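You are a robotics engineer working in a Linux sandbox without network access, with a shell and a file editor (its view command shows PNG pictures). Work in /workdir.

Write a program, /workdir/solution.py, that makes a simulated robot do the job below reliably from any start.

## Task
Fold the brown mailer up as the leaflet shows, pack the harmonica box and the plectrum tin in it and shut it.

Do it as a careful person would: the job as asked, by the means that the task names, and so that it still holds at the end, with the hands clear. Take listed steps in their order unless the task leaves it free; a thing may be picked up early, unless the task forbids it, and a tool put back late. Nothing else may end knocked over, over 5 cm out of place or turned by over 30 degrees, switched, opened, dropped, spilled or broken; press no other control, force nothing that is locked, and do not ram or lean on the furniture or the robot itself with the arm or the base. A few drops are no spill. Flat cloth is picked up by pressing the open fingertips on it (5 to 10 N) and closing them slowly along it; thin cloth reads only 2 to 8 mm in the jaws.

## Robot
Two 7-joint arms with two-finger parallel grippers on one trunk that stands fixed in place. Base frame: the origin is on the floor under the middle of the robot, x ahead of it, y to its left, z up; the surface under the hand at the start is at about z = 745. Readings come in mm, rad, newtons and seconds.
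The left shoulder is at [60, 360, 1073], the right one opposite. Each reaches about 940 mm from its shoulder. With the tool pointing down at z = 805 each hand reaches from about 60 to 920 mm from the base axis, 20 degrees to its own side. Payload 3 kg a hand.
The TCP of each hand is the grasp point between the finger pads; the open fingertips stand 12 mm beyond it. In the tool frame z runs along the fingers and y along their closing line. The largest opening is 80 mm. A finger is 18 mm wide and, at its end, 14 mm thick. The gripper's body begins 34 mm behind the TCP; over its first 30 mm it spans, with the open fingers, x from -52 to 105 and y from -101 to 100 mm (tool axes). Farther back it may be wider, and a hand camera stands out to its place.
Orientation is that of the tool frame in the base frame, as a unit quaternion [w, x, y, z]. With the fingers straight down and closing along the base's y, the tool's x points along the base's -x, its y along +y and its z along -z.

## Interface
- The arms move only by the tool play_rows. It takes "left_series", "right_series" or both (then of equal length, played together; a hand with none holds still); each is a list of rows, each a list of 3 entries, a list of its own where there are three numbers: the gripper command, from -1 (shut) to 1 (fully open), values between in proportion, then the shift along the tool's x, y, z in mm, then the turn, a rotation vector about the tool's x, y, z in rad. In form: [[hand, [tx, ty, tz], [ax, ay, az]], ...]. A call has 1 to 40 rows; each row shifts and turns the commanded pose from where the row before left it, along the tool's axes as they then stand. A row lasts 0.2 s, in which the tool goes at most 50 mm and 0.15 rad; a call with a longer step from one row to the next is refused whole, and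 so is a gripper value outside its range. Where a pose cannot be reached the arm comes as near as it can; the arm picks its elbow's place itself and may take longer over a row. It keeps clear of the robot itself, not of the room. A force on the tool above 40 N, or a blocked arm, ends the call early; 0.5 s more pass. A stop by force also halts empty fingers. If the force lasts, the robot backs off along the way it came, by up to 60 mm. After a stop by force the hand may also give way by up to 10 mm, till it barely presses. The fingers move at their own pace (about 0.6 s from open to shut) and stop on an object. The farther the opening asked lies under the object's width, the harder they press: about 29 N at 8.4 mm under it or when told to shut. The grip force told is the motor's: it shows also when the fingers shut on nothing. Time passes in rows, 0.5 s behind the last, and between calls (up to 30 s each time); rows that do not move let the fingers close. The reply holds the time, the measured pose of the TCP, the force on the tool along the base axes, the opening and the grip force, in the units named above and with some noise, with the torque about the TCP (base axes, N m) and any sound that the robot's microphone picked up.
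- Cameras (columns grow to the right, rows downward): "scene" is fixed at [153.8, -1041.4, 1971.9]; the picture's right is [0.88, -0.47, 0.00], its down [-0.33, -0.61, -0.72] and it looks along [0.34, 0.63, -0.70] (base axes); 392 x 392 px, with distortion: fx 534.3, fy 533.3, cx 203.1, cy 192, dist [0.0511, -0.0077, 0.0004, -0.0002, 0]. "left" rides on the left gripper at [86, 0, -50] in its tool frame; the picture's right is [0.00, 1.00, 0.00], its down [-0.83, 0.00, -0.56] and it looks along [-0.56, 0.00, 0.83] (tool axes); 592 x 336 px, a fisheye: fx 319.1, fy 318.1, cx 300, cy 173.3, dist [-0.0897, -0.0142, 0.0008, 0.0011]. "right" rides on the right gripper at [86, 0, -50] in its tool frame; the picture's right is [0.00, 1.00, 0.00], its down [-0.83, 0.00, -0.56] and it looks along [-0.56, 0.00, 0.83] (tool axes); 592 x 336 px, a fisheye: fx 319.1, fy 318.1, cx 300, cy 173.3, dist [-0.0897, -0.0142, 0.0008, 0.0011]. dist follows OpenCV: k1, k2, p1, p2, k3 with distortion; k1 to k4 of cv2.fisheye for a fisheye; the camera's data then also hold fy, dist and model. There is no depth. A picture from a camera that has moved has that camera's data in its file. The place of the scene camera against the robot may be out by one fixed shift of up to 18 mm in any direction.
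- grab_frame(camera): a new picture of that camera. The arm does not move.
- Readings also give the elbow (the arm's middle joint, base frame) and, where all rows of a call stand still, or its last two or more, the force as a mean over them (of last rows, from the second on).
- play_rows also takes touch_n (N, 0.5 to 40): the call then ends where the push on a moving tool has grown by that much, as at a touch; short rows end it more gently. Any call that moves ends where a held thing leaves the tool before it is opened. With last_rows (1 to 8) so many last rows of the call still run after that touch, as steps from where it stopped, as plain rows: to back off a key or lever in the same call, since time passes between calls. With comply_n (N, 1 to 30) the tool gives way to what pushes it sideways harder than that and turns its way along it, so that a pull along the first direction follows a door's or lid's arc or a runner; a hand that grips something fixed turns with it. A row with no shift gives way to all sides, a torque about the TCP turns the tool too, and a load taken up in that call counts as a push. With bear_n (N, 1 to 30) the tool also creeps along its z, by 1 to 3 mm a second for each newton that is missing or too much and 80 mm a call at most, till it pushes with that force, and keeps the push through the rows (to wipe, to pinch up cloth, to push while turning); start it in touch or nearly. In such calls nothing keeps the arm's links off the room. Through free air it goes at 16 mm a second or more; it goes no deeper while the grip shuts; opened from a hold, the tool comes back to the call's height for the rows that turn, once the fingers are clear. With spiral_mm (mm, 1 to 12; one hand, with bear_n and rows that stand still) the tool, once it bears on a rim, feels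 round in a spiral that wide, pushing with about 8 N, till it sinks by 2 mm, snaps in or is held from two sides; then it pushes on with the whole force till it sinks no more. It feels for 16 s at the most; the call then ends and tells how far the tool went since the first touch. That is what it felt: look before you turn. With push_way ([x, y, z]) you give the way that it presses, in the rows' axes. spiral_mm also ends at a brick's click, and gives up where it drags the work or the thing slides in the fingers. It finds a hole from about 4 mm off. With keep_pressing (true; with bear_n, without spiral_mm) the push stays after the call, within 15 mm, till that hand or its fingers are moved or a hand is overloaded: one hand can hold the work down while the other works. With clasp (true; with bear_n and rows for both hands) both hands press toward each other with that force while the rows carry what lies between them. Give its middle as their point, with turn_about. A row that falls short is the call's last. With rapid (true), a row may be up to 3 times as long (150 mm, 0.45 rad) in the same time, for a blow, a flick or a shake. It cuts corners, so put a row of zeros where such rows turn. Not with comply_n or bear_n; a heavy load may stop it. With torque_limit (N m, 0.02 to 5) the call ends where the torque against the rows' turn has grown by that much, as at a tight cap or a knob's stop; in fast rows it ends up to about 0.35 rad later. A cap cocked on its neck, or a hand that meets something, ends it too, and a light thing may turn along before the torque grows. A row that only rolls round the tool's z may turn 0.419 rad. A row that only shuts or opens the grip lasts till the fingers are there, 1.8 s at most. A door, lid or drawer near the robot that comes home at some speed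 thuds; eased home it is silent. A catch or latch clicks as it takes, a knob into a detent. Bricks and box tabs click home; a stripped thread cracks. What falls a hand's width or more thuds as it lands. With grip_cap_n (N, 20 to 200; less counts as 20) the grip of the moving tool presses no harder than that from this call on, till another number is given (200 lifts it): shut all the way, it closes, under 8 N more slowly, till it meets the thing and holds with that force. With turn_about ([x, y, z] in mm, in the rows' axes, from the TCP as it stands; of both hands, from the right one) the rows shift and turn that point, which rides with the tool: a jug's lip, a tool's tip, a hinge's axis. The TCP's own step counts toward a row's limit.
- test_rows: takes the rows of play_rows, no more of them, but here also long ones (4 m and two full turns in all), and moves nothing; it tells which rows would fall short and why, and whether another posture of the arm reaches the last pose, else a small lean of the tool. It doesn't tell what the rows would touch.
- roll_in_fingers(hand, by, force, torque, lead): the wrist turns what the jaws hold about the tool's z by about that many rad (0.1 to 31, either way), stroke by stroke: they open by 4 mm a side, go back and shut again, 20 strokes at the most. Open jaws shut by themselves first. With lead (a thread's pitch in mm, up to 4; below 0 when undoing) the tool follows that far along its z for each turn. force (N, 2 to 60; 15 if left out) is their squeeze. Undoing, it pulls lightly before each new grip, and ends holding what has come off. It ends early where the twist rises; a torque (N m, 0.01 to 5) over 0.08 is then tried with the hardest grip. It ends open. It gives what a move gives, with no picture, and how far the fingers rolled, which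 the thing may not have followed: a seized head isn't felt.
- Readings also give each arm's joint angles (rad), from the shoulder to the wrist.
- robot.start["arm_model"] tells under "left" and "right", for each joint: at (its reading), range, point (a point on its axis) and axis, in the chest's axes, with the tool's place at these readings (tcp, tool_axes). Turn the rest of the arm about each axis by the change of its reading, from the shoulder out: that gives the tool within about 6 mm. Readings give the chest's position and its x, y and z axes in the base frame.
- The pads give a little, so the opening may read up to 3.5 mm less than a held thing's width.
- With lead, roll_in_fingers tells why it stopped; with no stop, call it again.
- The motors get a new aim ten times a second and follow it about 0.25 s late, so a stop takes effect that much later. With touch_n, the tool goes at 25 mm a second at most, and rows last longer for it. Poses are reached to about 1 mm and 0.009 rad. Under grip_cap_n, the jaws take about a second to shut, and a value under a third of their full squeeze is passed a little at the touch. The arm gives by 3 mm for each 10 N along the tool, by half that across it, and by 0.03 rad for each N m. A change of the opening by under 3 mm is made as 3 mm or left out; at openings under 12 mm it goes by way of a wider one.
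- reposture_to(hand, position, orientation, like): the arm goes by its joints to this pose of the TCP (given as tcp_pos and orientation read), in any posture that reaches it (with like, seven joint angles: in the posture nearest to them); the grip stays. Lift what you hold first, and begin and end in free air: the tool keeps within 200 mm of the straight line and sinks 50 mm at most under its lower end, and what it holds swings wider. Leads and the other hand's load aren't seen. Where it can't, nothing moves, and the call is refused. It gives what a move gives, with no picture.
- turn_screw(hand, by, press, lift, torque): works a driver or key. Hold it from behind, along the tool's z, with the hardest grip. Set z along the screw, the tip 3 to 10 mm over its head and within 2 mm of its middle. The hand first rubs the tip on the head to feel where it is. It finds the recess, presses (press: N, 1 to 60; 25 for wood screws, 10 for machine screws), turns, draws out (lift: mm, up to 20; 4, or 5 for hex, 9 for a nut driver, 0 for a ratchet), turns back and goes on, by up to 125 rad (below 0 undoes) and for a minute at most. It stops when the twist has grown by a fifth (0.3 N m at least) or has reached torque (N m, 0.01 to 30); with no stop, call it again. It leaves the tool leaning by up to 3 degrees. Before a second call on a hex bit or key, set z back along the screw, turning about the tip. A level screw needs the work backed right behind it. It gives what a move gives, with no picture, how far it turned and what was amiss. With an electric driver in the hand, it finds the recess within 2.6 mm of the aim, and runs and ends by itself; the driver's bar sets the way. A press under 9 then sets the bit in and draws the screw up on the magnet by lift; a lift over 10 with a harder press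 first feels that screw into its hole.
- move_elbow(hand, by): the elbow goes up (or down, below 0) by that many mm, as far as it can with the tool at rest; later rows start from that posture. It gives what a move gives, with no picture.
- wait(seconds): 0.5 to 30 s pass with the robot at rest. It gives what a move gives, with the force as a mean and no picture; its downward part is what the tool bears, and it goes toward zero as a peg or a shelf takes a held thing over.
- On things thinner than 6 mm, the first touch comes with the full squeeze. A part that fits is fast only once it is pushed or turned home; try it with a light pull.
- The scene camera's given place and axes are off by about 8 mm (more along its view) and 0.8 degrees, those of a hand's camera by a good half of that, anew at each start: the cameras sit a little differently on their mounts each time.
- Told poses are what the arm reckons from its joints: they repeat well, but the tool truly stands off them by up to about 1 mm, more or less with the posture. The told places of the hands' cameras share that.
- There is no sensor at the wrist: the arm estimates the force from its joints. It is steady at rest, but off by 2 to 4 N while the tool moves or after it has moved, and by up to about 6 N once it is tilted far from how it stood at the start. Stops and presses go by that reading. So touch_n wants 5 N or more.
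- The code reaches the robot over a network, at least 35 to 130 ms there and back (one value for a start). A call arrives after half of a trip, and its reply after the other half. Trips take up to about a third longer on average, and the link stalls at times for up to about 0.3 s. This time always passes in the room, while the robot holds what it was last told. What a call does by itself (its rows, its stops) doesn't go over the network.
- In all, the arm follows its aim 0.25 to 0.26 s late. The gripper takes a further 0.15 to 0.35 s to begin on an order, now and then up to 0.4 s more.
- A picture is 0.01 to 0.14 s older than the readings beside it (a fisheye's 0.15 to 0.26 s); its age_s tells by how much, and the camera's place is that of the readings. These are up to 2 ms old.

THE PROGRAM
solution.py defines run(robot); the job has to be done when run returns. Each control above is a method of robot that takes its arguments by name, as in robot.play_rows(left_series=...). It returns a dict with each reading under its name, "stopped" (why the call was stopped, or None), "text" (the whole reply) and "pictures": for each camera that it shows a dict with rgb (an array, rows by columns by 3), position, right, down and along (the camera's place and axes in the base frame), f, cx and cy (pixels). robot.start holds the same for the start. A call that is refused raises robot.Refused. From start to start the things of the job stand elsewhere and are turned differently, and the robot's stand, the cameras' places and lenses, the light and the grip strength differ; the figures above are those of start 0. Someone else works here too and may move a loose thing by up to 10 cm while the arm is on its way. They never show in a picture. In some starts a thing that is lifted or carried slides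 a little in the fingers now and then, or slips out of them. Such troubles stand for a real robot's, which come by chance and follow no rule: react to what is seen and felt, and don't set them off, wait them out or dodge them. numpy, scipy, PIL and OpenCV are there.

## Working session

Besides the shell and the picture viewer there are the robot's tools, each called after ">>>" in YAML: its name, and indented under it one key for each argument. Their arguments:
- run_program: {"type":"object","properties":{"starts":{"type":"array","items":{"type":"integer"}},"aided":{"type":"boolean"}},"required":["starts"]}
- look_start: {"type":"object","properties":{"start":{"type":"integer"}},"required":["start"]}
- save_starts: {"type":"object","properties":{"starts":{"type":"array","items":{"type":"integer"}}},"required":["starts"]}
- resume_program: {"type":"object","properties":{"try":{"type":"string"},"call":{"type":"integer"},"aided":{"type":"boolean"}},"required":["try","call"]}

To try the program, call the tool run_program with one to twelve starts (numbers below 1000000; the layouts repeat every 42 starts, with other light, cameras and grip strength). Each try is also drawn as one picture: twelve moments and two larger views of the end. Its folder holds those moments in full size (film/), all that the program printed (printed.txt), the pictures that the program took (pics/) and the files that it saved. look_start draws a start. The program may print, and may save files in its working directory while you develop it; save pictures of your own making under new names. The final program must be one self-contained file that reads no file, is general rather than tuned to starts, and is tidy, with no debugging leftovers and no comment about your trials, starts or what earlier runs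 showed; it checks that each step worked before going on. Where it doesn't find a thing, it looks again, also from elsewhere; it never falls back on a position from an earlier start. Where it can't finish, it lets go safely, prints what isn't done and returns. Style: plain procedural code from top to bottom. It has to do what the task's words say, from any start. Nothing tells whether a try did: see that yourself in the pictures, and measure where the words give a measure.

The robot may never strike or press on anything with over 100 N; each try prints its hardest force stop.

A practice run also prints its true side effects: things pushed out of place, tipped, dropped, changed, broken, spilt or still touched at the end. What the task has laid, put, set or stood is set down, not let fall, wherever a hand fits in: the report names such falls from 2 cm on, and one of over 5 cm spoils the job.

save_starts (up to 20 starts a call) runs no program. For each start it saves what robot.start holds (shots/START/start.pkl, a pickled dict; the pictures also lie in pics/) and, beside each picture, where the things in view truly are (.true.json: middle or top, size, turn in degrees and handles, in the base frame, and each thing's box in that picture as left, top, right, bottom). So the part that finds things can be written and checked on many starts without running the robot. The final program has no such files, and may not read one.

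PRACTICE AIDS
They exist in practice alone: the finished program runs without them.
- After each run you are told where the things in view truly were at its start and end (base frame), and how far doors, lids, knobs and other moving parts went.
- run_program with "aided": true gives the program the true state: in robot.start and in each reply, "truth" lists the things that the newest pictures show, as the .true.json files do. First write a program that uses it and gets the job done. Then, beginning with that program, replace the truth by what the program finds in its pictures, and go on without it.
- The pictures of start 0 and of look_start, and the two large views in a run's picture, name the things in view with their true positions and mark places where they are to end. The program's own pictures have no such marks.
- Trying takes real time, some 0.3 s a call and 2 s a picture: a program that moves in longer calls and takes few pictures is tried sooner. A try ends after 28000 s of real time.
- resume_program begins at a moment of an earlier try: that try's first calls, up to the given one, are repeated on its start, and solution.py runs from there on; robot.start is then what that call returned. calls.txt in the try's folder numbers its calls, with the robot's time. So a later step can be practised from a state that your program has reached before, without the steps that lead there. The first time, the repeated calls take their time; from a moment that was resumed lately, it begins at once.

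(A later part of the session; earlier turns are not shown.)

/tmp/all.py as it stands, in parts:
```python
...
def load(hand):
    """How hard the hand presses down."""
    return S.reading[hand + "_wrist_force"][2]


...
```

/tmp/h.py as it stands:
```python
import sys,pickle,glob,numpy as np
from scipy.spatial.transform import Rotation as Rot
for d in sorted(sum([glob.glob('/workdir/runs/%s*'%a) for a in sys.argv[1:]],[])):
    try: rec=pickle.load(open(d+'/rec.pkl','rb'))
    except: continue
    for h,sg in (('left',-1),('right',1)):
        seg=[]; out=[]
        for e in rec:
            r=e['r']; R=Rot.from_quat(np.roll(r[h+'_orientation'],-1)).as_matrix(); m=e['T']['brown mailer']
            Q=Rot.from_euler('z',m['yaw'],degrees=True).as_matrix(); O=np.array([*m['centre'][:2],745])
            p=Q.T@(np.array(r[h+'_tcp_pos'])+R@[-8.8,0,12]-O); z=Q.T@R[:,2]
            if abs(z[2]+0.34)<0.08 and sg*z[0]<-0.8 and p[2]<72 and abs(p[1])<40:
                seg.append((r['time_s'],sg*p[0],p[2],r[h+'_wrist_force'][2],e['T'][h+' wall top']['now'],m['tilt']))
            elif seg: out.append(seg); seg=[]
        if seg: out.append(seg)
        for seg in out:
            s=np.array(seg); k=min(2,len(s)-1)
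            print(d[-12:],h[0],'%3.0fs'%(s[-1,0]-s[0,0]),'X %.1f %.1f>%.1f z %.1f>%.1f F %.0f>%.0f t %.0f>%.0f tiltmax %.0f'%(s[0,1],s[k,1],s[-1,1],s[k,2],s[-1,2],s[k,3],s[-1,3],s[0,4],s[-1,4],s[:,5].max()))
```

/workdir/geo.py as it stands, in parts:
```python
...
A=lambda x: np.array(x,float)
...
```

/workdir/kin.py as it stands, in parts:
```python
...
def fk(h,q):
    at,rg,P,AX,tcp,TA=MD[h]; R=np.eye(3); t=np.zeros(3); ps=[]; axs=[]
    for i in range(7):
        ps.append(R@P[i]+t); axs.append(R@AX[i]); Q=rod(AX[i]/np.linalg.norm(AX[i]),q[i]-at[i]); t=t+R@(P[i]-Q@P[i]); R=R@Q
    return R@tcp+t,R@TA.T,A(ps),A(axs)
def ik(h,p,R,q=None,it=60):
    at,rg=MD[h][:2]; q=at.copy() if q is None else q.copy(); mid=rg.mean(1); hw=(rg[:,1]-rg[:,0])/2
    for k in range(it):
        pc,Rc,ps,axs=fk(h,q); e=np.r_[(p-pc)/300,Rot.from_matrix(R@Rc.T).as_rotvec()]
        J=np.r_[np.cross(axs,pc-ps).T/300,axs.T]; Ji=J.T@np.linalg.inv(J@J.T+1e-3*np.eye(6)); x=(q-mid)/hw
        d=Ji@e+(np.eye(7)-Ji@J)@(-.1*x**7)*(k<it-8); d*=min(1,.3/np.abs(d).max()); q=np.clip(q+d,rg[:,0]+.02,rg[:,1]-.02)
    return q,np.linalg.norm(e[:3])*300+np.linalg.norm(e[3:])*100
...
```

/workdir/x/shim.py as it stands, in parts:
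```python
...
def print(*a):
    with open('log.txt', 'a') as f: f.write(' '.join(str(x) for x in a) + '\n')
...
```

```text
truly, at the start (base frame, mm): brown mailer middle [551.0, 119.0, 746.0], turned -86.0 degrees; harmonica box middle [754.0, 315.0, 756.0], turned 2.0 degrees; brown mailer inside top [555.0, 119.0, 748.0], turned -86.0 degrees; plectrum tin middle [732.0, -114.0, 754.0], turned 136.0 degrees; brown mailer left inner wall middle [539.0, 308.0, 746.0], turned to 0.0 degrees (shut 90.0, open 0.0); brown mailer left wall top middle [541.0, 274.0, 746.0], turned to 0.0 degrees (shut 90.0, open 0.0); brown mailer left outer wall middle [543.0, 239.0, 746.0], turned to -0.0 degrees (shut 90.0, open 0.0); brown mailer left front ear middle [457.0, 223.0, 746.0], turned to -0.0 degrees (shut 90.0, open 0.0); brown mailer left back ear middle [630.0, 235.0, 746.0], turned to 0.0 degrees (shut 90.0, open 0.0); brown mailer right inner wall middle [564.0, -69.0, 746.0], turned to 0.0 degrees (shut 90.0, open 0.0); reel table middle [565.0, -370.0, 752.0], turned -90.0 degrees; brown mailer right wall top middle [561.0, -35.0, 746.0], turned to 0.0 degrees (shut 90.0, open 0.0); empty reel middle [690.0, -402.0, 750.0], turned -90.0 degrees; reel nut middle [490.0, -355.0, 752.0], turned -90.0 degrees; brown mailer right back ear middle [645.0, 15.0, 746.0], turned to 0.0 degrees (shut 90.0, open 0.0); brown mailer right outer wall middle [559.0, -1.0, 746.0], turned to -0.0 degrees (shut 90.0, open 0.0)
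truly, at the end (base frame, mm): brown mailer left wall top middle [478.0, 136.0, 810.0], turned to 88.4 degrees (shut 90.0, open 0.0); brown mailer right wall top middle [491.0, -34.0, 810.0], turned to 87.7 degrees (shut 90.0, open 0.0); brown mailer left lid wing middle [478.0, 126.0, 786.0], turned to 94.4 degrees (shut 90.0, open 0.0); brown mailer left outer wall middle [477.0, 139.0, 778.0], turned to 89.6 degrees (shut 90.0, open 0.0); brown mailer right lid wing middle [490.0, -24.0, 786.0], turned to 95.6 degrees (shut 90.0, open 0.0); brown mailer right outer wall middle [492.0, -37.0, 778.0], turned to 89.6 degrees (shut 90.0, open 0.0); brown mailer left inner wall middle [478.0, 132.0, 779.0], turned to 90.9 degrees (shut 90.0, open 0.0); brown mailer right inner wall middle [491.0, -30.0, 779.0], turned to 91.7 degrees (shut 90.0, open 0.0); brown mailer lid middle [485.0, 51.0, 810.0], turned to 88.9 degrees (shut 90.0, open 0.0); brown mailer tuck flap middle [431.0, 47.0, 782.0], turned to 90.7 degrees (shut 90.0, open 0.0); brown mailer front wall middle [428.0, 46.0, 778.0], turned to 89.2 degrees (shut 90.0, open 0.0); brown mailer back wall middle [540.0, 55.0, 778.0], turned to 91.0 degrees (shut 90.0, open 0.0); reel nut middle [490.0, -355.0, 752.0], turned -90.0 degrees; reel table middle [565.0, -370.0, 752.0], turned -90.0 degrees; roller cap middle [510.0, -450.0, 751.0], turned -90.0 degrees; guide roller middle [575.0, -450.0, 754.0], turned -90.0 degrees
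truly, parts that move: brown mailer left inner wall turns from 90 (shut) to 0 (open) degrees: 0 at the start, -0.6 to 110.4 on the way, 90.9 at the end; brown mailer left wall top turns from 90 (shut) to 0 (open) degrees: 0 at the start, -0.8 to 98.9 on the way, 88.4 at the end; brown mailer left outer wall turns from 90 (shut) to 0 (open) degrees: -0 at the start, -3 to 90.5 on the way, 89.6 at the end; brown mailer left front ear turns from 90 (shut) to 0 (open) degrees: -0 at the start, -0 to 155.4 on the way, 89.5 at the end; brown mailer left back ear turns from 90 (shut) to 0 (open) degrees: 0 at the start, -1 to 171.5 on the way, 89.5 at the end; brown mailer right inner wall turns from 90 (shut) to 0 (open) degrees: 0 at the start, -0.7 to 113.7 on the way, 91.7 at the end; brown mailer right wall top turns from 90 (shut) to 0 (open) degrees: 0 at the start, -0.9 to 90.8 on the way, 87.7 at the end; brown mailer right back ear turns from 90 (shut) to 0 (open) degrees: 0 at the start, -1 to 172 on the way, 89.5 at the end

start 472: the program ran to its end; ended at 704 s after 316 calls; force stops 0; side effects: none; picture: runs/068_start472/film.png
truly, at the start (base frame, mm): brown mailer middle [578.0, -31.0, 746.0], turned -97.0 degrees; harmonica box middle [758.0, 193.0, 756.0], turned 110.0 degrees; brown mailer inside top [582.0, -31.0, 748.0], turned -97.0 degrees; plectrum tin middle [680.0, -277.0, 754.0], turned -81.0 degrees; brown mailer right inner wall middle [556.0, -219.0, 746.0], turned to 0.0 degrees (shut 90.0, open 0.0); brown mailer right wall top middle [560.0, -185.0, 746.0], turned to 0.0 degrees (shut 90.0, open 0.0); brown mailer right outer wall middle [564.0, -150.0, 746.0], turned to -0.0 degrees (shut 90.0, open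 0.0); brown mailer right front ear middle [479.0, -130.0, 746.0], turned to -0.0 degrees (shut 90.0, open 0.0); brown mailer right back ear middle [651.0, -150.0, 746.0], turned to 0.0 degrees (shut 90.0, open 0.0); reel nut middle [490.0, -455.0, 752.0], turned -90.0 degrees; brown mailer left inner wall middle [600.0, 157.0, 746.0], turned to 0.0 degrees (shut 90.0, open 0.0); reel table middle [565.0, -470.0, 752.0], turned -90.0 degrees; brown mailer left wall top middle [596.0, 123.0, 746.0], turned to 0.0 degrees (shut 90.0, open 0.0); brown mailer right lid wing middle [740.0, -151.0, 746.0], turned to 0.0 degrees (shut 90.0, open 0.0); brown mailer left outer wall middle [592.0, 88.0, 746.0], turned to -0.0 degrees (shut 90.0, open 0.0); brown mailer front wall middle [491.0, -21.0, 746.0], turned to 0.0 degrees (shut 90.0, open 0.0)
truly, at the end (base frame, mm): brown mailer left wall top middle [480.0, 88.0, 810.0], turned to 89.6 degrees (shut 90.0, open 0.0); brown mailer right wall top middle [485.0, -82.0, 810.0], turned to 87.6 degrees (shut 90.0, open 0.0); brown mailer left lid wing middle [480.0, 78.0, 786.0], turned to 94.4 degrees (shut 90.0, open 0.0); brown mailer left outer wall middle [480.0, 92.0, 778.0], turned to 89.6 degrees (shut 90.0, open 0.0); brown mailer right lid wing middle [484.0, -72.0, 786.0], turned to 94.2 degrees (shut 90.0, open 0.0); brown mailer left inner wall middle [480.0, 85.0, 779.0], turned to 89.7 degrees (shut 90.0, open 0.0); brown mailer right outer wall middle [485.0, -85.0, 778.0], turned to 89.6 degrees (shut 90.0, open 0.0); brown mailer right inner wall middle [484.0, -78.0, 779.0], turned to 91.7 degrees (shut 90.0, open 0.0); brown mailer lid middle [482.0, 3.0, 809.0], turned to 89.2 degrees (shut 90.0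, open 0.0); brown mailer tuck flap middle [428.0, 2.0, 781.0], turned to 90.4 degrees (shut 90.0, open 0.0); brown mailer front wall middle [425.0, 2.0, 778.0], turned to 89.2 degrees (shut 90.0, open 0.0); brown mailer back wall middle [538.0, 5.0, 778.0], turned to 91.2 degrees (shut 90.0, open 0.0); reel nut middle [490.0, -455.0, 752.0], turned -90.0 degrees; reel table middle [565.0, -470.0, 752.0], turned -90.0 degrees; playback head middle [440.0, -535.0, 765.0], turned -90.0 degrees; roller cap middle [510.0, -550.0, 751.0], turned -90.0 degrees
truly, parts that move: brown mailer right inner wall turns from 90 (shut) to 0 (open) degrees: 0 at the start, -0.6 to 111.5 on the way, 91.7 at the end; brown mailer right wall top turns from 90 (shut) to 0 (open) degrees: 0 at the start, -0.7 to 90.5 on the way, 87.6 at the end; brown mailer right outer wall turns from 90 (shut) to 0 (open) degrees: -0 at the start, -2.2 to 90.5 on the way, 89.6 at the end; brown mailer right front ear turns from 90 (shut) to 0 (open) degrees: -0 at the start, -0 to 153.8 on the way, 89.5 at the end; brown mailer right back ear turns from 90 (shut) to 0 (open) degrees: 0 at the start, -0.8 to 171.7 on the way, 89.5 at the end; brown mailer left inner wall turns from 90 (shut) to 0 (open) degrees: 0 at the start, -0.7 to 106.8 on the way, 89.7 at the end; brown mailer left wall top turns from 90 (shut) to 0 (open) degrees: 0 at the start, -0.9 to 98.8 on the way, 89.6 at the end; brown mailer right lid wing turns from 90 (shut) to 0 (open) degrees: 0 at the start, 0 to 172 on the way, 94.2 at the end

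start 474: the program ran to its end; ended at 683 s after 311 calls; force stops 0; side effects: none; picture: runs/068_start474/film.png
truly, at the start (base frame, mm): brown mailer middle [510.0, 62.0, 746.0], turned -74.0 degrees; harmonica box middle [712.0, 370.0, 756.0], turned -117.0 degrees; brown mailer inside top [514.0, 64.0, 748.0], turned -74.0 degrees; plectrum tin middle [675.0, -204.0, 754.0], turned 63.0 degrees; brown mailer right inner wall middle [562.0, -119.0, 746.0], turned to 0.0 degrees (shut 90.0, open 0.0); brown mailer right wall top middle [553.0, -86.0, 746.0], turned to 0.0 degrees (shut 90.0, open 0.0); brown mailer right outer wall middle [543.0, -53.0, 746.0], turned to -0.0 degrees (shut 90.0, open 0.0); brown mailer right back ear middle [624.0, -20.0, 746.0], turned to 0.0 degrees (shut 90.0, open 0.0); brown mailer right front ear middle [457.0, -67.0, 746.0], turned to -0.0 degrees (shut 90.0, open 0.0); brown mailer right lid wing middle [706.0, 14.0, 746.0], turned to 0.0 degrees (shut 90.0, open 0.0); brown mailer left inner wall middle [458.0, 244.0, 746.0], turned to 0.0 degrees (shut 90.0, open 0.0); brown mailer left wall top middle [468.0, 211.0, 746.0], turned to 0.0 degrees (shut 90.0, open 0.0); brown mailer left back ear middle [563.0, 192.0, 746.0], turned to 0.0 degrees (shut 90.0, open 0.0); brown mailer back wall middle [595.0, 87.0, 746.0], turned to -0.0 degrees (shut 90.0, open 0.0); brown mailer left outer wall middle [477.0, 178.0, 746.0], turned to -0.0 degrees (shut 90.0, open 0.0); brown mailer left lid wing middle [651.0, 207.0, 746.0], turned to 0.0 degrees (shut 90.0, open 0.0)
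truly, at the end (base frame, mm): brown mailer left wall top middle [485.0, 136.0, 810.0], turned to 89.1 degrees (shut 90.0, open 0.0); brown mailer right wall top middle [488.0, -35.0, 810.0], turned to 87.6 degrees (shut 90.0, open 0.0); brown mailer left lid wing middle [485.0, 126.0, 786.0], turned to 94.3 degrees (shut 90.0, open 0.0); brown mailer left outer wall middle [485.0, 139.0, 778.0], turned to 89.6 degrees (shut 90.0, open 0.0); brown mailer right lid wing middle [488.0, -25.0, 786.0], turned to 94.7 degrees (shut 90.0, open 0.0); brown mailer left inner wall middle [485.0, 132.0, 779.0], turned to 90.2 degrees (shut 90.0, open 0.0); brown mailer right outer wall middle [489.0, -38.0, 778.0], turned to 89.6 degrees (shut 90.0, open 0.0); brown mailer right inner wall middle [488.0, -31.0, 779.0], turned to 91.7 degrees (shut 90.0, open 0.0); brown mailer lid middle [487.0, 50.0, 809.0], turned to 89.1 degrees (shut 90.0, open 0.0); brown mailer tuck flap middle [433.0, 49.0, 781.0], turned to 90.6 degrees (shut 90.0, open 0.0); brown mailer front wall middle [430.0, 49.0, 778.0], turned to 89.2 degrees (shut 90.0, open 0.0); brown mailer back wall middle [543.0, 51.0, 778.0], turned to 91.1 degrees (shut 90.0, open 0.0); reel nut middle [490.0, -355.0, 752.0], turned -90.0 degrees; reel table middle [565.0, -370.0, 752.0], turned -90.0 degrees; playback head middle [440.0, -435.0, 765.0], turned -90.0 degrees; roller cap middle [510.0, -450.0, 751.0], turned -90.0 degrees
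truly, parts that move: brown mailer right inner wall turns from 90 (shut) to 0 (open) degrees: 0 at the start, -0.4 to 110.2 on the way, 91.7 at the end; brown mailer right wall top turns from 90 (shut) to 0 (open) degrees: 0 at the start, -0.6 to 90.9 on the way, 87.6 at the end; brown mailer right outer wall turns from 90 (shut) to 0 (open) degrees: -0 at the start, -2.3 to 90.5 on the way, 89.6 at the end; brown mailer right back ear turns from 90 (shut) to 0 (open) degrees: 0 at the start, -0.8 to 169.2 on the way, 89.5 at the end; brown mailer right front ear turns from 90 (shut) to 0 (open) degrees: -0 at the start, -0 to 152.7 on the way, 89.5 at the end; brown mailer right lid wing turns from 90 (shut) to 0 (open) degrees: 0 at the start, 0 to 172 on the way, 94.7 at the end; brown mailer left inner wall turns from 90 (shut) to 0 (open) degrees: 0 at the start, -0.6 to 109.6 on the way, 90.2 at the end; brown mailer left wall top turns from 90 (shut) to 0 (open) degrees: 0 at the start, -0.8 to 99.1 on the way, 89.1 at the end

start 475: the program ran to its end; ended at 793 s after 363 calls; force stops 2, the hardest at 52 N; side effects: none; picture: runs/068_start475/film.png
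truly, at the start (base frame, mm): brown mailer middle [510.0, -28.0, 746.0], turned -76.0 degrees; harmonica box middle [726.0, 166.0, 756.0], turned 172.0 degrees; brown mailer inside top [514.0, -27.0, 748.0], turned -76.0 degrees; plectrum tin middle [589.0, -330.0, 754.0], turned 67.0 degrees; brown mailer right inner wall middle [555.0, -212.0, 746.0], turned to 0.0 degrees (shut 90.0, open 0.0); brown mailer right wall top middle [547.0, -179.0, 746.0], turned to 0.0 degrees (shut 90.0, open 0.0); brown mailer right outer wall middle [538.0, -145.0, 746.0], turned to -0.0 degrees (shut 90.0, open 0.0); brown mailer left back ear middle [568.0, 99.0, 746.0], turned to 0.0 degrees (shut 90.0, open 0.0); brown mailer right front ear middle [452.0, -156.0, 746.0], turned to -0.0 degrees (shut 90.0, open 0.0); brown mailer left wall top middle [473.0, 122.0, 746.0], turned to 0.0 degrees (shut 90.0, open 0.0); brown mailer left inner wall middle [465.0, 155.0, 746.0], turned to 0.0 degrees (shut 90.0, open 0.0); brown mailer left outer wall middle [481.0, 88.0, 746.0], turned to -0.0 degrees (shut 90.0, open 0.0); brown mailer left lid wing middle [656.0, 111.0, 746.0], turned to 0.0 degrees (shut 90.0, open 0.0); brown mailer right back ear middle [620.0, -115.0, 746.0], turned to 0.0 degrees (shut 90.0, open 0.0); brown mailer back wall middle [595.0, -7.0, 746.0], turned to -0.0 degrees (shut 90.0, open 0.0); brown mailer front wall middle [425.0, -49.0, 746.0], turned to 0.0 degrees (shut 90.0, open 0.0)
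truly, at the end (base frame, mm): brown mailer left wall top middle [489.0, 97.0, 810.0], turned to 88.0 degrees (shut 90.0, open 0.0); brown mailer right wall top middle [484.0, -74.0, 810.0], turned to 87.2 degrees (shut 90.0, open 0.0); brown mailer left lid wing middle [490.0, 88.0, 784.0], turned to 92.7 degrees (shut 90.0, open 0.0); brown mailer left outer wall middle [489.0, 100.0, 778.0], turned to 89.6 degrees (shut 90.0, open 0.0); brown mailer right outer wall middle [484.0, -77.0, 778.0], turned to 89.6 degrees (shut 90.0, open 0.0); brown mailer right lid wing middle [485.0, -64.0, 784.0], turned to 93.8 degrees (shut 90.0, open 0.0); brown mailer left inner wall middle [489.0, 93.0, 779.0], turned to 91.3 degrees (shut 90.0, open 0.0); brown mailer right inner wall middle [484.0, -70.0, 779.0], turned to 92.2 degrees (shut 90.0, open 0.0); brown mailer lid middle [487.0, 12.0, 808.0], turned to 91.2 degrees (shut 90.0, open 0.0); brown mailer tuck flap middle [433.0, 13.0, 778.0], turned to 88.3 degrees (shut 90.0, open 0.0); brown mailer front wall middle [430.0, 13.0, 778.0], turned to 89.5 degrees (shut 90.0, open 0.0); brown mailer back wall middle [542.0, 10.0, 778.0], turned to 90.8 degrees (shut 90.0, open 0.0); reel nut middle [440.0, -455.0, 752.0], turned -90.0 degrees; reel table middle [515.0, -470.0, 752.0], turned -90.0 degrees
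truly, parts that move: brown mailer right inner wall turns from 90 (shut) to 0 (open) degrees: 0 at the start, 0 to 113.5 on the way, 92.2 at the end; brown mailer right wall top turns from 90 (shut) to 0 (open) degrees: 0 at the start, -0.1 to 91.5 on the way, 87.2 at the end; brown mailer right outer wall turns from 90 (shut) to 0 (open) degrees: -0 at the start, -1.5 to 90.5 on the way, 89.6 at the end; brown mailer left back ear turns from 90 (shut) to 0 (open) degrees: 0 at the start, -0.7 to 171.4 on the way, 89.5 at the end; brown mailer right front ear turns from 90 (shut) to 0 (open) degrees: -0 at the start, -0 to 152.7 on the way, 89.5 at the end; brown mailer left wall top turns from 90 (shut) to 0 (open) degrees: 0 at the start, -0.1 to 99.2 on the way, 88 at the end; brown mailer left inner wall turns from 90 (shut) to 0 (open) degrees: 0 at the start, 0 to 108.8 on the way, 91.3 at the end; brown mailer left outer wall turns from 90 (shut) to 0 (open) degrees: -0 at the start, -2.2 to 90.5 on the way, 89.6 at the end
```

```bash
cd /workdir; for d in runs/068_*; do echo $d $(grep -h "FAILED\|CRASH\|DONE\|Trouble\|LOST" $d/log.txt|cut -c1-100|sort|uniq -c|head -4); grep -h '!!' $d/log.txt | grep -v "heard: click\|as much as was asked" | cut -c1-130|head -4; done; head -30 runs/068_start464/log.txt | cut -c1-170
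```

```text
runs/068_start462 1 DONE
   !! call 260 ['stopped in row 3 (left hand): the force on the tool passed its limit at 40 N ']
runs/068_start463 1 DONE
   !! call 118 ['stopped in row 3 (right hand): the held thing left the tool; the commanded pose is now the measured one']
runs/068_start464 1 573 947s FAILED a move was cut short: a place is out of reach |l F-1,-1,15 e0,1,5 M3,1,0 y0 t0 20 Trouble while laying out: a move was cut short: a place is out of reach
   !! call 17 ['right hand : row 2 (row 2: the arm is stretched; short by 12.0 mm and 0.0 rad)']
   !! call 18 ['right hand : row 1 (row 1: the arm is stretched; short by 40.0 mm and 0.0 rad)']
   !! call 19 ['right hand : row 2 (row 2: the arm is stretched; short by 4.0 mm and 0.0 rad)']
   !! call 20 ['right hand : row 1 (row 1: the arm is stretched; short by 7.0 mm and 0.0 rad)']
runs/068_start466 1 DONE
runs/068_start467 1 DONE
runs/068_start468 1 DONE
   !! call 37 ['stopped in row 6 (left hand): the force on the tool passed its limit at 40 N ']
runs/068_start469 1 DONE
   !! call 13 ['stopped in row 5 (right hand): the held thing left the tool; the commanded pose is now the measured one']
   !! call 54 ['stopped in row 3 (left hand): the force on the tool passed its limit at 40 N ']
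   !! call 132 ['stopped in row 3 (right hand): the held thing left the tool; the commanded pose is now the measured one']
   !! call 261 ['stopped in row 9 (right hand): the held thing left the tool; the commanded pose is now the measured one']
runs/068_start470 1 DONE
runs/068_start471 1 DONE
runs/068_start472 1 DONE
runs/068_start474 1 DONE
runs/068_start475 1 363 793s FAILED the lid does not stay folded
   !! call 63 ['stopped in row 6 (left hand): the force on the tool passed its limit at 40 N ']
   !! call 217 ['stopped (right hand): the force on the tool passed its limit at 52 N ']
#### step 0 survey from call 0
      blank [565. -21. -81.] 2.5,-2.7,0.2
      edge 430 place [520, 0, -90] 0.4,0.2,-0.1
6 6s survey M18,67,0 y9 t0
#### step 1 fold_end_walls from call 6
      item plec -0.0,0.5,0.5 true [887.0, -199.0, 754.0] 0
      item plec -2.9,2.8,0.3 true [970.0, -224.0, 754.0] 0
   !! call 17 ['right hand : row 2 (row 2: the arm is stretched; short by 12.0 mm and 0.0 rad)']
   !! call 18 ['right hand : row 1 (row 1: the arm is stretched; short by 40.0 mm and 0.0 rad)']
   !! call 19 ['right hand : row 2 (row 2: the arm is stretched; short by 4.0 mm and 0.0 rad)']
   !! call 20 ['right hand : row 1 (row 1: the arm is stretched; short by 7.0 mm and 0.0 rad)']
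   !! call 21 ['right hand : row 1 (row 1: the arm is stretched; short by 9.0 mm and 0.0 rad)']
   !! call 22 ['right hand : row 1 (row 1: the arm is stretched; short by 11.0 mm and 0.0 rad)']
   !! call 23 ['right hand : row 1 (row 1: the arm is stretched; short by 14.0 mm and 0.0 rad)']
   !! call 24 ['right hand : row 1 (row 1: the arm is stretched; short by 15.0 mm and 0.0 rad)']
Trouble while laying out: a move was cut short: a place is out of reach
      blank [567. -18. -81.] 0.5,-0.3,-0.1
   !! call 33 ['right hand : row 10 (row 10: the arm is stretched; short by 4.0 mm and 0.0 rad)']
   !! call 34 ['right hand : row 1 (row 1: the arm is stretched; short by 44.0 mm and 0.052 rad)']
   !! call 35 ['right hand : row 2 (row 2: the arm is stretched; short by 4.0 mm and 0.0 rad)']
   !! call 36 ['right hand : row 1 (row 1: the arm is stretched; short by 7.0 mm and 0.0 rad)']
   !! call 37 ['right hand : row 1 (row 1: the arm is stretched; short by 9.0 mm and 0.0 rad)']
   !! call 38 ['right hand : row 1 (row 1: the arm is stretched; short by 11.0 mm and 0.0 rad)']
   !! call 39 ['right hand : row 1 (row 1: the arm is stretched; short by 13.0 mm and 0.0 rad)']
   !! call 40 ['right hand : row 1 (row 1: the arm is stretched; short by 15.0 mm and 0.0 rad)']
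   !! call 41 ['right hand : row 1 (row 1: the arm is stretched; short by 17.0 mm and 0.017 rad)']
Trouble while laying out: a move was cut short: a place is out of reach
      blank [567. -18. -81.] 0.4,-0.1,-0.1
   !! call 50 ['right hand : row 10 (row 10: the arm is stretched; short by 4.0 mm and 0.0 rad)']
   !! call 51 ['right hand : row 1 (row 1: the arm is stretched; short by 44.0 mm and 0.052 rad)']
```

```bash
cd /workdir; tail -32 runs/068_start475/log.txt | cut -c1-170; grep -n -A3 -B3 "call 217" runs/068_start475/log.txt | cut -c1-170; sed -n 215,218p runs/068_start475/calls.txt; python3 /tmp/h.py 068 | grep -v " 0s" | awk '{print $5}' | sort -n | tr '\n' ' '
```

```text
268 591s pick plec |l F-4,-1,16 e0,1,5 |r w50.5 M3,-1,0 y0 t0
269 595s carry |l F-4,0,15 e0,1,5 |r w50.5 M3,-1,0 y0 t0
270 597s carry |l F-4,0,15 e0,1,5 |r w50.5 > L=-86 M3,-1,0 y0 t0
      item plec -2.1,1.0,0.4 true [490.0, -18.0, 757.0] 0
      item plec -1.2,1.8,0.3 true [518.0, -20.0, 757.0] 0
#### step 6 pack_harmonica from call 279
      seen ok 0.02 0.2,0.9,-0.1 lw 83/92; rw 33/94
      seen ok 0.00 0.9,1.5,0.3 lw 83/92; rw 28/94
290 633s hold_top- |r F0,-1,19 e0,1,6 > L=-55
      item harm 0.3,-1.0,-0.3 true [644.0, 221.0, 756.0] 0
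296 644s pick- harm |l w33.1 |r F2,0,14 e0,1,5 M-4,0,0 y0 t0
297 648s carry- |l w33.1 |r F2,1,14 e0,1,5 M-4,0,0 y0 t0
298 650s carry- |l w33.1 |r F1,0,14 e0,1,5 M-4,0,0 y0 t0
      item harm 2.9,-1.4,-0.5 true [472.0, -14.0, 759.0] 0
#### step 7 shut from call 302
      seen ok 0.00 1.1,0.6,-0.9 rw 21/94
      seen ok 0.00 1.4,1.0,-0.7 rw 16/94
313 678s   hold_top- |r F2,0,20 e0,1,7
320 703s shut_lid- > L=91 T=89 M-5,-4,0 y1 t0
      seen ok 0.01 0.6,-0.3,-0.0 L 72/91; T 99/89; rw 13/94
      seen ok 0.10 0.5,-0.7,0.0 L 45/91; T 52/89; rw 13/94
      seen ok 0.06 1.2,0.3,0.2 L 39/91; T 50/89; rw 13/94
333 725s   hold_top- |r F2,1,20 e-1,2,7
340 747s shut_lid-
      seen ok 0.01 0.6,0.0,-0.5 L 76/91; T 96/88; rw 5/94
      seen ok 0.11 0.5,-0.9,-0.5 L 49/91; T 52/88; rw 5/94
      seen ok 0.07 1.5,0.2,-0.3 L 41/91; T 51/88; rw 5/94
353 769s   hold_top- |r F1,2,20 e-1,2,6
360 790s shut_lid-
      seen ok 0.01 0.7,0.6,-0.1 L 79/91; T 95/88; rw -1/94
363 793s FAILED the lid does not stay folded
fold:1059 < shut:1582 < run:1736
78-      seen ok 0.00 -0.5,-0.6,-0.4 
79-216 478s   slide_back |l w3.0
80-216 478s hold_upright_front |l w3.0
81:   !! call 217 ['stopped (right hand): the force on the tool passed its limit at 52 N ']
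82-225 501s fold_wing |l w3.0 > rw=94 M-1,0,6 y0 t3
83-      seen ok 0.00 -0.7,-1.0,0.2 
84-230 510s   leave_card-
215 475.3 s play_rows
216 478.3 s play_rows
217 481.3 s reposture_to
218 482.2 s play_rows
85.6 85.9 86.0 86.1 86.1 86.1 86.2 86.3 86.3 86.3 86.3 86.4 86.4 86.4 86.5 86.5 86.5 86.6 86.6 86.6 86.6 86.6 86.6 86.6 86.6 86.6 86.6 86.7 86.7 86.7 86.7 86.7 86.7 86.8 86.8 86.9 86.9 87.0 87.0 87.0 87.0 87.1 87.1 87.2 87.2 87.3 87.3 87.4 87.6 
```

```bash
cd /workdir; sed -n 62,92p runs/068_start475/log.txt | cut -c1-150; ./rc 068_start475 204 226 j | cut -c1-230; python3 - <<'E'
import pickle
V=pickle.load(open('runs/068_start475/views.pkl','rb'))
print([(v['call'],round(v['belief'].get('right wing',0)),round(v['belief'].get('left wing',0))) for v in V if 'changed' in v and v['call']>190])
E
```

```text
175 388s raise_side_wall- |r w3.0 > lfe=89 lo=84 lt=6 li=6
180 396s roll_inner_wall- |l w20.5 |r w3.0 > lo=89 lt=93 li=70
   182 flat         z 25.6 Fz -2 w 34.6 gf 0 o 89 t 96 i 55 tab 49.8,9.5 B 89
   !! call 186 ['heard: click, click']
   186 (17, 7, 0)   z 24.9 Fz 19 w 9.5 gf 17 o 90 t 80 i 100 tab 82.0,1.9 B 89
   187 (12.5, 7, 9) z 22.1 Fz 25 w 11.0 gf 24 o 90 t 80 i 100 tab 81.9,1.8 B 89
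   188 (12.5, 7, 0) z 20.9 Fz 21 w 9.5 gf 17 o 90 t 80 i 100 tab 81.9,1.9 B 89
   191 flat         z 25.8 Fz -2 w 22.4 gf 0 o 90 t 88 i 91 tab 80.8,1.1 B 89
193 426s latch_inner_wall- |r w3.0 > lt=88 li=91
      seen ok 0.00 -0.2,0.6,-0.3 
#### step 4 fold_lid_flaps from call 195
202 448s fold_wing- |r w3.0 > lw=93
      seen ok 0.00 1.7,0.9,-0.6 
207 459s   leave_card
208 462s let_go_of_front
      seen ok 0.00 0.1,0.1,-0.6 
      seen ok 0.00 -0.5,-0.6,-0.4 
216 478s   slide_back |l w3.0
216 478s hold_upright_front |l w3.0
   !! call 217 ['stopped (right hand): the force on the tool passed its limit at 52 N ']
225 501s fold_wing |l w3.0 > rw=94 M-1,0,6 y0 t3
      seen ok 0.00 -0.7,-1.0,0.2 
230 510s   leave_card-
231 514s let_go_of_front-
      seen ok 0.02 -0.2,0.7,-0.6 L -2/-0; rw 35/94
      seen ok 0.00 -0.3,0.9,-0.5 rw 35/94
241 534s   hold_top |l F-1,0,19 e0,2,7
248 553s   leave_card |l F-2,1,15 e0,1,5 > L=-53 T=53 M4,1,0 y0 t0
249 555s fold_tuck |l F-2,1,16 e0,1,5 M4,1,0 y0 t0
      seen ok 0.02 -0.7,-0.3,-0.3 L -53/-53
#### step 5 pack_tin from call 251
frame [486.  -1. 745.] -91.0
205 454s l(-190,-28,250)w80[ 0.2 -0.3  0.2  2.5  0.1  0.9 -0.7] r(60,-56,28)w24[-0.8  1.3  1.2  2.4 -1.6  1.  -0. ] M0,0,1 y-91 t0 ri=92 rt=88 ro=90 lbe=90 rfe=90 lt=88 li=91 lo=90 lw=93 rbe=90 B=90 F=90 lfe=90
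206 455s l(-190,-28,250)w80[ 0.2 -0.3  0.2  2.5  0.1  0.9 -0.7] r(68,-56,93)w24[-0.9  1.3  1.4  2.5 -1.5  1.  -0.1] M0,0,1 y-91 t0 
207 459s l(-190,-28,250)w80[ 0.2 -0.3  0.2  2.5  0.1  0.9 -0.7] r(67,-56,94)w0[-0.9  1.3  1.4  2.5 -1.5  1.  -0.1] M0,0,1 y-91 t0 
208 462s l(-190,-28,250)w80[ 0.2 -0.3  0.2  2.5  0.1  0.9 -0.7] r(262,-2,170)w0[-1.4  1.   1.7  2.5 -1.2  1.2  1.1] M0,0,1 y-91 t0 
209 465s l(-189,-27,250)w80[ 0.2 -0.3  0.2  2.5  0.1  0.9 -0.7] r(191,-31,250)w80[-1.3  1.2  1.9  2.5 -1.1  1.4  0.2] M0,0,1 y-91 t0 
213 473s l(-25,-56,152)w36[-0.7  1.2  1.6  2.3 -1.3  1.3 -0.1] r(191,-31,250)w80[-1.3  1.2  1.9  2.5 -1.1  1.4  0.2] M0,0,1 y-91 t0 
215 475s l(-25,-56,28)w36[-0.6  1.3  1.3  2.3 -1.5  1.2  0. ] r(191,-31,250)w80[-1.3  1.2  1.9  2.5 -1.1  1.4  0.2] M0,0,1 y-91 t0 
216 478s l(-25,-56,28)w3[-0.6  1.3  1.3  2.2 -1.5  1.2  0. ] r(191,-31,250)w80[-1.3  1.2  1.9  2.5 -1.1  1.4  0.2] M0,-1,2 y-91 t0 
220 489s l(-25,-55,27)w3[-0.6  1.3  1.3  2.2 -1.5  1.2  0. ] r(115,131,101)w80[ 0.2  0.6 -0.1  2.   1.6  1.2 -2.6] M-1,0,7 y-91 t4 
221 491s l(-26,-55,27)w3[-0.6  1.3  1.3  2.2 -1.5  1.2  0. ] r(60,68,102)w80[ 0.3  0.5 -0.   2.2  1.7  1.1 -2.7] M-2,1,7 y-91 t3 rw=128
222 493s l(-26,-55,27)w3[-0.6  1.3  1.3  2.2 -1.5  1.2  0. ] r(56,53,102)w46[ 0.3  0.5 -0.   2.2  1.7  1.1 -2.7] M-1,0,7 y-91 t3 rw=134 L=-2
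223 497s l(-26,-56,27)w3[-0.6  1.3  1.3  2.2 -1.5  1.2 -0. ] r(57,53,102)w6[ 0.3  0.5 -0.   2.2  1.7  1.1 -2.7] M-1,-1,6 y-92 t3 rw=172 L=0
224 499s l(-25,-55,27)w3[-0.6  1.3  1.3  2.2 -1.5  1.2  0. ] r(56,53,102)w60[ 0.3  0.5 -0.   2.2  1.7  1.1 -2.7] M-1,0,7 y-91 t3 rw=132
225 501s l(-25,-55,27)w3[-0.6  1.3  1.3  2.2 -1.5  1.2  0. ] r(201,38,102)w80[ 0.1  0.4 -0.2  2.3  1.5  1.3 -2.8] M-1,0,7 y-92 t3 rw=94
226 504s l(-26,-55,27)w3[-0.6  1.3  1.3  2.2 -1.5  1.2  0. ] r(190,-31,250)w80[ 0.2 -0.3  0.2  2.5  0.1  0.9 -0.7] M-1,0,7 y-92 t3 
[(195, -1, 0), (204, -2, 92), (211, -2, 90), (214, 0, 92), (227, 92, 92), (234, 34, 92), (237, 35, 92), (251, 35, 92), (255, 36, 92), (258, 32, 87), (283, 33, 84), (286, 33, 83), (306, 28, 83), (309, 21, 86), (323, 16, 86), (326, 13, 86), (329, 13, 86), (343, 13, 86), (346, 5, 86), (349, 5, 86), (363, 5, 86)]
```

```bash
cd /workdir; sed -n 1,40p kin.py | cut -c1-200; cat > /tmp/rp.py <<'E'
import sys,pickle,glob; sys.path.insert(0,'/workdir')
from kin import *
np.set_printoptions(suppress=True,precision=1,linewidth=200)
d=glob.glob('/workdir/runs/*068_start475')[-1]; rec=pickle.load(open(d+'/rec.pkl','rb'))
e=[e for e in rec if e['call']==216][0]; q0=A(e['r']['right_joint angles']); ql=A(e['r']['left_joint angles'])
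m=e['T']['brown mailer']; Q=Rot.from_euler('z',m['yaw'],degrees=True).as_matrix(); O=A([*m['centre'][:2],745])
Rd=Rot.from_euler('z',-90,degrees=True).as_matrix()@np.diag([1.,-1,-1])
q1=ik('right',O+Q@[320,-10,202],Q@Rd,A([0.1, 0.15, 0.1, 2.0, 0.0, 1.0, 0.2]))[0]; print(q0,q1)
print('left',[np.round(Q.T@(p-O)) for p in fk('left',ql)[2][[3,5,6]]])
for t in np.linspace(0,1,9):
    p,R,pts=fk('right',q0+t*(q1-q0)); print('%.2f'%t,np.round(Q.T@(p-O)),np.round(Q.T@R[:,2],2),'elbow',np.round(Q.T@(pts[3]-O)),'wrist',np.round(Q.T@(pts[5]-O)))
E
python3 /tmp/rp.py
```

```text
import numpy as np,pickle
from geo import *
S=pickle.load(open('/workdir/shots/30/start.pkl','rb')); M=S['arm_model']; CH=A(S['chest position'])
def model(h):
    m=M[h]; return A(m['at']),A(m['range']),A(m['point'])+CH,A(m['axis']),A(m['tcp'])+CH,A(m['tool_axes'])
def rod(a,t):
    K=A([[0,-a[2],a[1]],[a[2],0,-a[0]],[-a[1],a[0],0]]); return np.eye(3)+np.sin(t)*K+(1-np.cos(t))*K@K
MD={h:model(h) for h in ('left','right')}
def fk(h,q):
    at,rg,P,AX,tcp,TA=MD[h]; R=np.eye(3); t=np.zeros(3); ps=[]; axs=[]
    for i in range(7):
        ps.append(R@P[i]+t); axs.append(R@AX[i]); Q=rod(AX[i]/np.linalg.norm(AX[i]),q[i]-at[i]); t=t+R@(P[i]-Q@P[i]); R=R@Q
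    return R@tcp+t,R@TA.T,A(ps),A(axs)
def ik(h,p,R,q=None,it=60):
    at,rg=MD[h][:2]; q=at.copy() if q is None else q.copy(); mid=rg.mean(1); hw=(rg[:,1]-rg[:,0])/2
    for k in range(it):
        pc,Rc,ps,axs=fk(h,q); e=np.r_[(p-pc)/300,Rot.from_matrix(R@Rc.T).as_rotvec()]
        J=np.r_[np.cross(axs,pc-ps).T/300,axs.T]; Ji=J.T@np.linalg.inv(J@J.T+1e-3*np.eye(6)); x=(q-mid)/hw
        d=Ji@e+(np.eye(7)-Ji@J)@(-.1*x**7)*(k<it-8); d*=min(1,.3/np.abs(d).max()); q=np.clip(q+d,rg[:,0]+.02,rg[:,1]-.02)
    return q,np.linalg.norm(e[:3])*300+np.linalg.norm(e[3:])*100
def reach(h,hand,c=(490,0),q=None):
    p,R,g=hand; Q=rz(-90); q,e=ik(h,A([*c,745])+Q@p,Q@R,q); rg=MD[h][1]; m=np.minimum(q-rg[:,0],rg[:,1]-q)
    return q,'err%.0f j%d:%.2f q=%s'%(e,m.argmin()+1,m.min(),np.round(q,1))
if __name__=='__main__':
    for h in MD: print(MD[h][1].tolist(), np.round(MD[h][2]).tolist()); print(fk(h,MD[h][0])[:2])
def swing(h,p,R,q):
    """walk the self-motion both ways; returns list of q"""
    out=[]; rg=MD[h][1]
    for sg in (-1,1):
        qq=q.copy(); prev=None; L=[]
        for k in range(200):
            pc,Rc,ps,axs=fk(h,qq); J=np.r_[np.cross(axs,pc-ps).T/300,axs.T]; n=np.linalg.svd(J)[2][-1]
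            n=n*(np.sign(n@prev) if prev is not None else sg); prev=n; e=np.r_[(p-pc)/300,Rot.from_matrix(R@Rc.T).as_rotvec()]
            qq=qq+.04*n+np.linalg.pinv(J)@e
            if (qq<rg[:,0]).any() or (qq>rg[:,1]).any(): break
            L.append(qq.copy())
        out=L[::-1] if sg<0 else out+L
    return out
[-1.3  1.2  1.9  2.5 -1.1  1.4  0.2] [ 0.  -0.2  0.1  2.7  0.   0.7  0.1]
left [array([-471., -133.,  388.]), array([-113.,  -54.,  247.]), array([-25., -55., 140.])]Traceback (most recent call last):
  File "/tmp/rp.py", line 11, in <module>
    p,R,pts=fk('right',q0+t*(q1-q0)); print('%.2f'%t,np.round(Q.T@(p-O)),np.round(Q.T@R[:,2],2),'elbow',np.round(Q.T@(pts[3]-O)),'wrist',np.round(Q.T@(pts[5]-O)))
    ^^^^^^^
ValueError: too many values to unpack (expected 3)
```

```bash
cd /workdir; sed -i "s/p,R,pts=fk/p,R,pts,_=fk/" /tmp/rp.py; python3 /tmp/rp.py; grep -h "reposture" -B1 runs/068_start475/calls.txt | sed -n 1,3p; python3 - <<'E'
import glob,pickle,numpy as np
# duration and start posture of the reposture before each wing
for d in sorted(glob.glob('/workdir/runs/06[68]_*'))[8:]:
    L=[l.split() for l in open(d+'/calls.txt')]; rec=pickle.load(open(d+'/rec.pkl','rb')); log=open(d+'/log.txt').read().split('\n')
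    c=[int(l.split()[0]) for l in log if 'hold_upright_front |l' in l]
    if c:
        c=c[0]; e=[e for e in rec if e['call']<=c][-1]; t={int(l[0]):float(l[1]) for l in L if l[0].isdigit()}
        print(d[-12:],'%.1f'%(t[c+1]-t[c]),np.round(e['r']['right_joint angles'],1),np.round(e['T']['brown mailer']['centre'][:2]))
E
```

```text
[-1.3  1.2  1.9  2.5 -1.1  1.4  0.2] [ 0.  -0.2  0.1  2.7  0.   0.7  0.1]
left [array([-471., -133.,  388.]), array([-113.,  -54.,  247.]), array([-25., -55., 140.])]
0.00 [192. -29. 262.] [-0.  0. -1.] elbow [ 611. -263.  478.] wrist [275. -61. 469.]
0.12 [167. -82. 176.] [ 0.1 -0.2 -1. ] elbow [ 563. -230.  508.] wrist [227. -62. 392.]
0.25 [ 177. -125.  111.] [ 0.2 -0.4 -0.9] elbow [ 511. -213.  536.] wrist [209. -72. 328.]
0.38 [ 205. -148.   71.] [ 0.3 -0.5 -0.8] elbow [ 461. -212.  562.] wrist [215. -81. 286.]
0.50 [ 241. -146.   54.] [ 0.3 -0.5 -0.8] elbow [ 417. -227.  587.] wrist [235. -83. 270.]
0.62 [ 273. -124.   60.] [ 0.3 -0.5 -0.8] elbow [ 381. -256.  611.] wrist [260. -81. 281.]
0.75 [297. -87.  89.] [ 0.2 -0.4 -0.9] elbow [ 358. -298.  631.] wrist [284. -80. 313.]
0.88 [312. -46. 138.] [ 0.1 -0.2 -1. ] elbow [ 351. -348.  646.] wrist [306. -84. 359.]
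1.00 [320. -10. 202.] [ 0.  0. -1.] elbow [ 361. -403.  654.] wrist [329. -97. 409.]
24 35.0 s play_rows
25 38.1 s reposture_to
26 40.0 s reposture_to
066_start456 3.4 [-1.2  0.6  1.8  2.3 -0.7  1.1 -0.1] [525.  51.]
066_start457 3.8 [-1.3  1.1  1.9  2.4 -1.1  1.4  0.1] [485.   2.]
066_start460 3.7 [-1.3  1.1  1.8  2.4 -1.1  1.4  0. ] [519. -26.]
068_start462 3.7 [-1.4  0.6  1.9  2.4 -0.6  1.  -0.2] [528.   4.]
068_start463 3.7 [-1.3  1.1  1.9  2.4 -1.1  1.4  0.1] [491.   2.]
068_start464 3.7 [-1.4  0.6  1.9  2.4 -0.6  1.  -0.2] [525.   6.]
068_start466 4.5 [-1.3  1.1  1.9  2.5 -1.1  1.4  0.1] [483.   2.]
068_start467 3.6 [-1.1  1.1  1.8  2.4 -1.1  1.4  0.2] [485.  53.]
068_start468 4.4 [-1.3  1.2  1.9  2.4 -1.1  1.4  0.1] [486.   1.]
068_start469 3.6 [-1.1  1.2  1.8  2.4 -1.1  1.4  0.2] [482.  55.]
068_start470 3.8 [-1.3  1.1  1.9  2.5 -1.1  1.4  0.1] [478.   3.]
068_start471 3.8 [-1.1  1.1  1.8  2.4 -1.1  1.4  0.2] [483.  54.]
068_start472 3.8 [-1.3  1.2  1.9  2.5 -1.1  1.4  0.2] [483.   2.]
068_start474 3.7 [-1.1  1.2  1.8  2.4 -1.1  1.4  0.3] [486.  53.]
068_start475 3.0 [-1.3  1.2  1.9  2.5 -1.1  1.4  0.2] [485.  -1.]
```

```bash
cd /workdir; cat > /tmp/re.py <<'E'
import sys,pickle,glob; sys.path.insert(0,'/workdir')
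from kin import *
def aim(az,p=0):
    return Rot.from_euler('z',az,degrees=True).as_matrix()@np.diag([1.,-1,-1])@Rot.from_euler('y',-p,degrees=True).as_matrix()
def far(R,z):
    q=None; best=0
    for d in range(700,1100,5):
        tip=A([60+d*np.cos(.15),-360+d*np.sin(.15),745+z]); q,e=ik('right',tip-12*R[:,2],R,q,60 if q is None else 25)
        if e>2: break
        best=d
    return best,np.round(q,1)
for off,p in ((0,0),(0,15),(0,25),(30,25),(60,25),(-60,25),(0,45),(45,45),(60,45)):
    R=aim(180+8.6+off,p); print(off,p,far(R,9),far(R,130)[0])
L=pickle.load(open('/workdir/layouts.pkl','rb'))
for k,sy in (('plectrum tin',-360),('harmonica box',360)):
    print(k,sorted([(round(np.hypot(T[k]['centre'][0]-60,T[k]['centre'][1]-sy)),int((T[k]['yaw']+90)%180-90),i) for i,T in (L.items() if isinstance(L,dict) else enumerate(L))])[::-1][:12])
E
python3 /tmp/re.py
```

```text
Traceback (most recent call last):
  File "/tmp/re.py", line 1, in <module>
    import sys,pickle,glob; sys.path.insert(0,'/workdir')
  File "/tmp/re.py", line 1, in <module>
    import sys,pickle,glob; sys.path.insert(0,'/workdir')
AttributeError: module 're' has no attribute 'compile' (consider renaming '/tmp/re.py' since it has the same name as the standard library module named 're' and prevents importing that standard library module)
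```

```bash
cd /workdir; mv /tmp/re.py /tmp/reach.py; rm -rf /tmp/__pycache__; python3 /tmp/reach.py
```

```text
0 0 (800, array([ 0.1,  1.5,  0. ,  0.4, -0. ,  1.3,  0. ])) 805
0 15 (850, array([ 0.1,  1.4,  0. ,  0.6, -0. ,  0.8,  0. ])) 860
0 25 (875, array([ 0.1,  1.4,  0. ,  0.7, -0. ,  0.6,  0. ])) 890
30 25 (865, array([ 0. ,  1.4,  0.2,  0.6,  0. ,  0.7, -0.7])) 880
60 25 (835, array([ 0. ,  1.6,  0.3,  0.4,  0.1,  1. , -1.3])) 850
-60 25 (835, array([ 0.3,  1.6, -0.4,  0.4,  0. ,  1. ,  1.2])) 850
0 45 (900, array([ 0.1,  1.5,  0. ,  0.6, -0. ,  0.2,  0. ])) 930
45 45 (875, array([-0.1,  1.6,  0.6,  0.6,  0.2,  0.6, -1.3])) 895
60 45 (850, array([-0.2,  1.5,  0.7,  0.7,  0.1,  0.8, -1.5])) 870
plectrum tin [(843, 26, 2), (785, 64, 22), (769, 84, 17), (749, 85, 4), (739, 81, 37), (738, -89, 29), (725, 77, 28), (718, 51, 27), (716, 1, 39), (716, -44, 9), (714, -50, 36), (706, 66, 24)]
harmonica box [(772, 84, 17), (760, 38, 22), (754, 14, 37), (752, 17, 36), (746, 63, 2), (741, 55, 31), (735, -25, 40), (718, -70, 10), (707, -85, 0), (697, 41, 29), (695, 2, 9), (693, -8, 13)]
```

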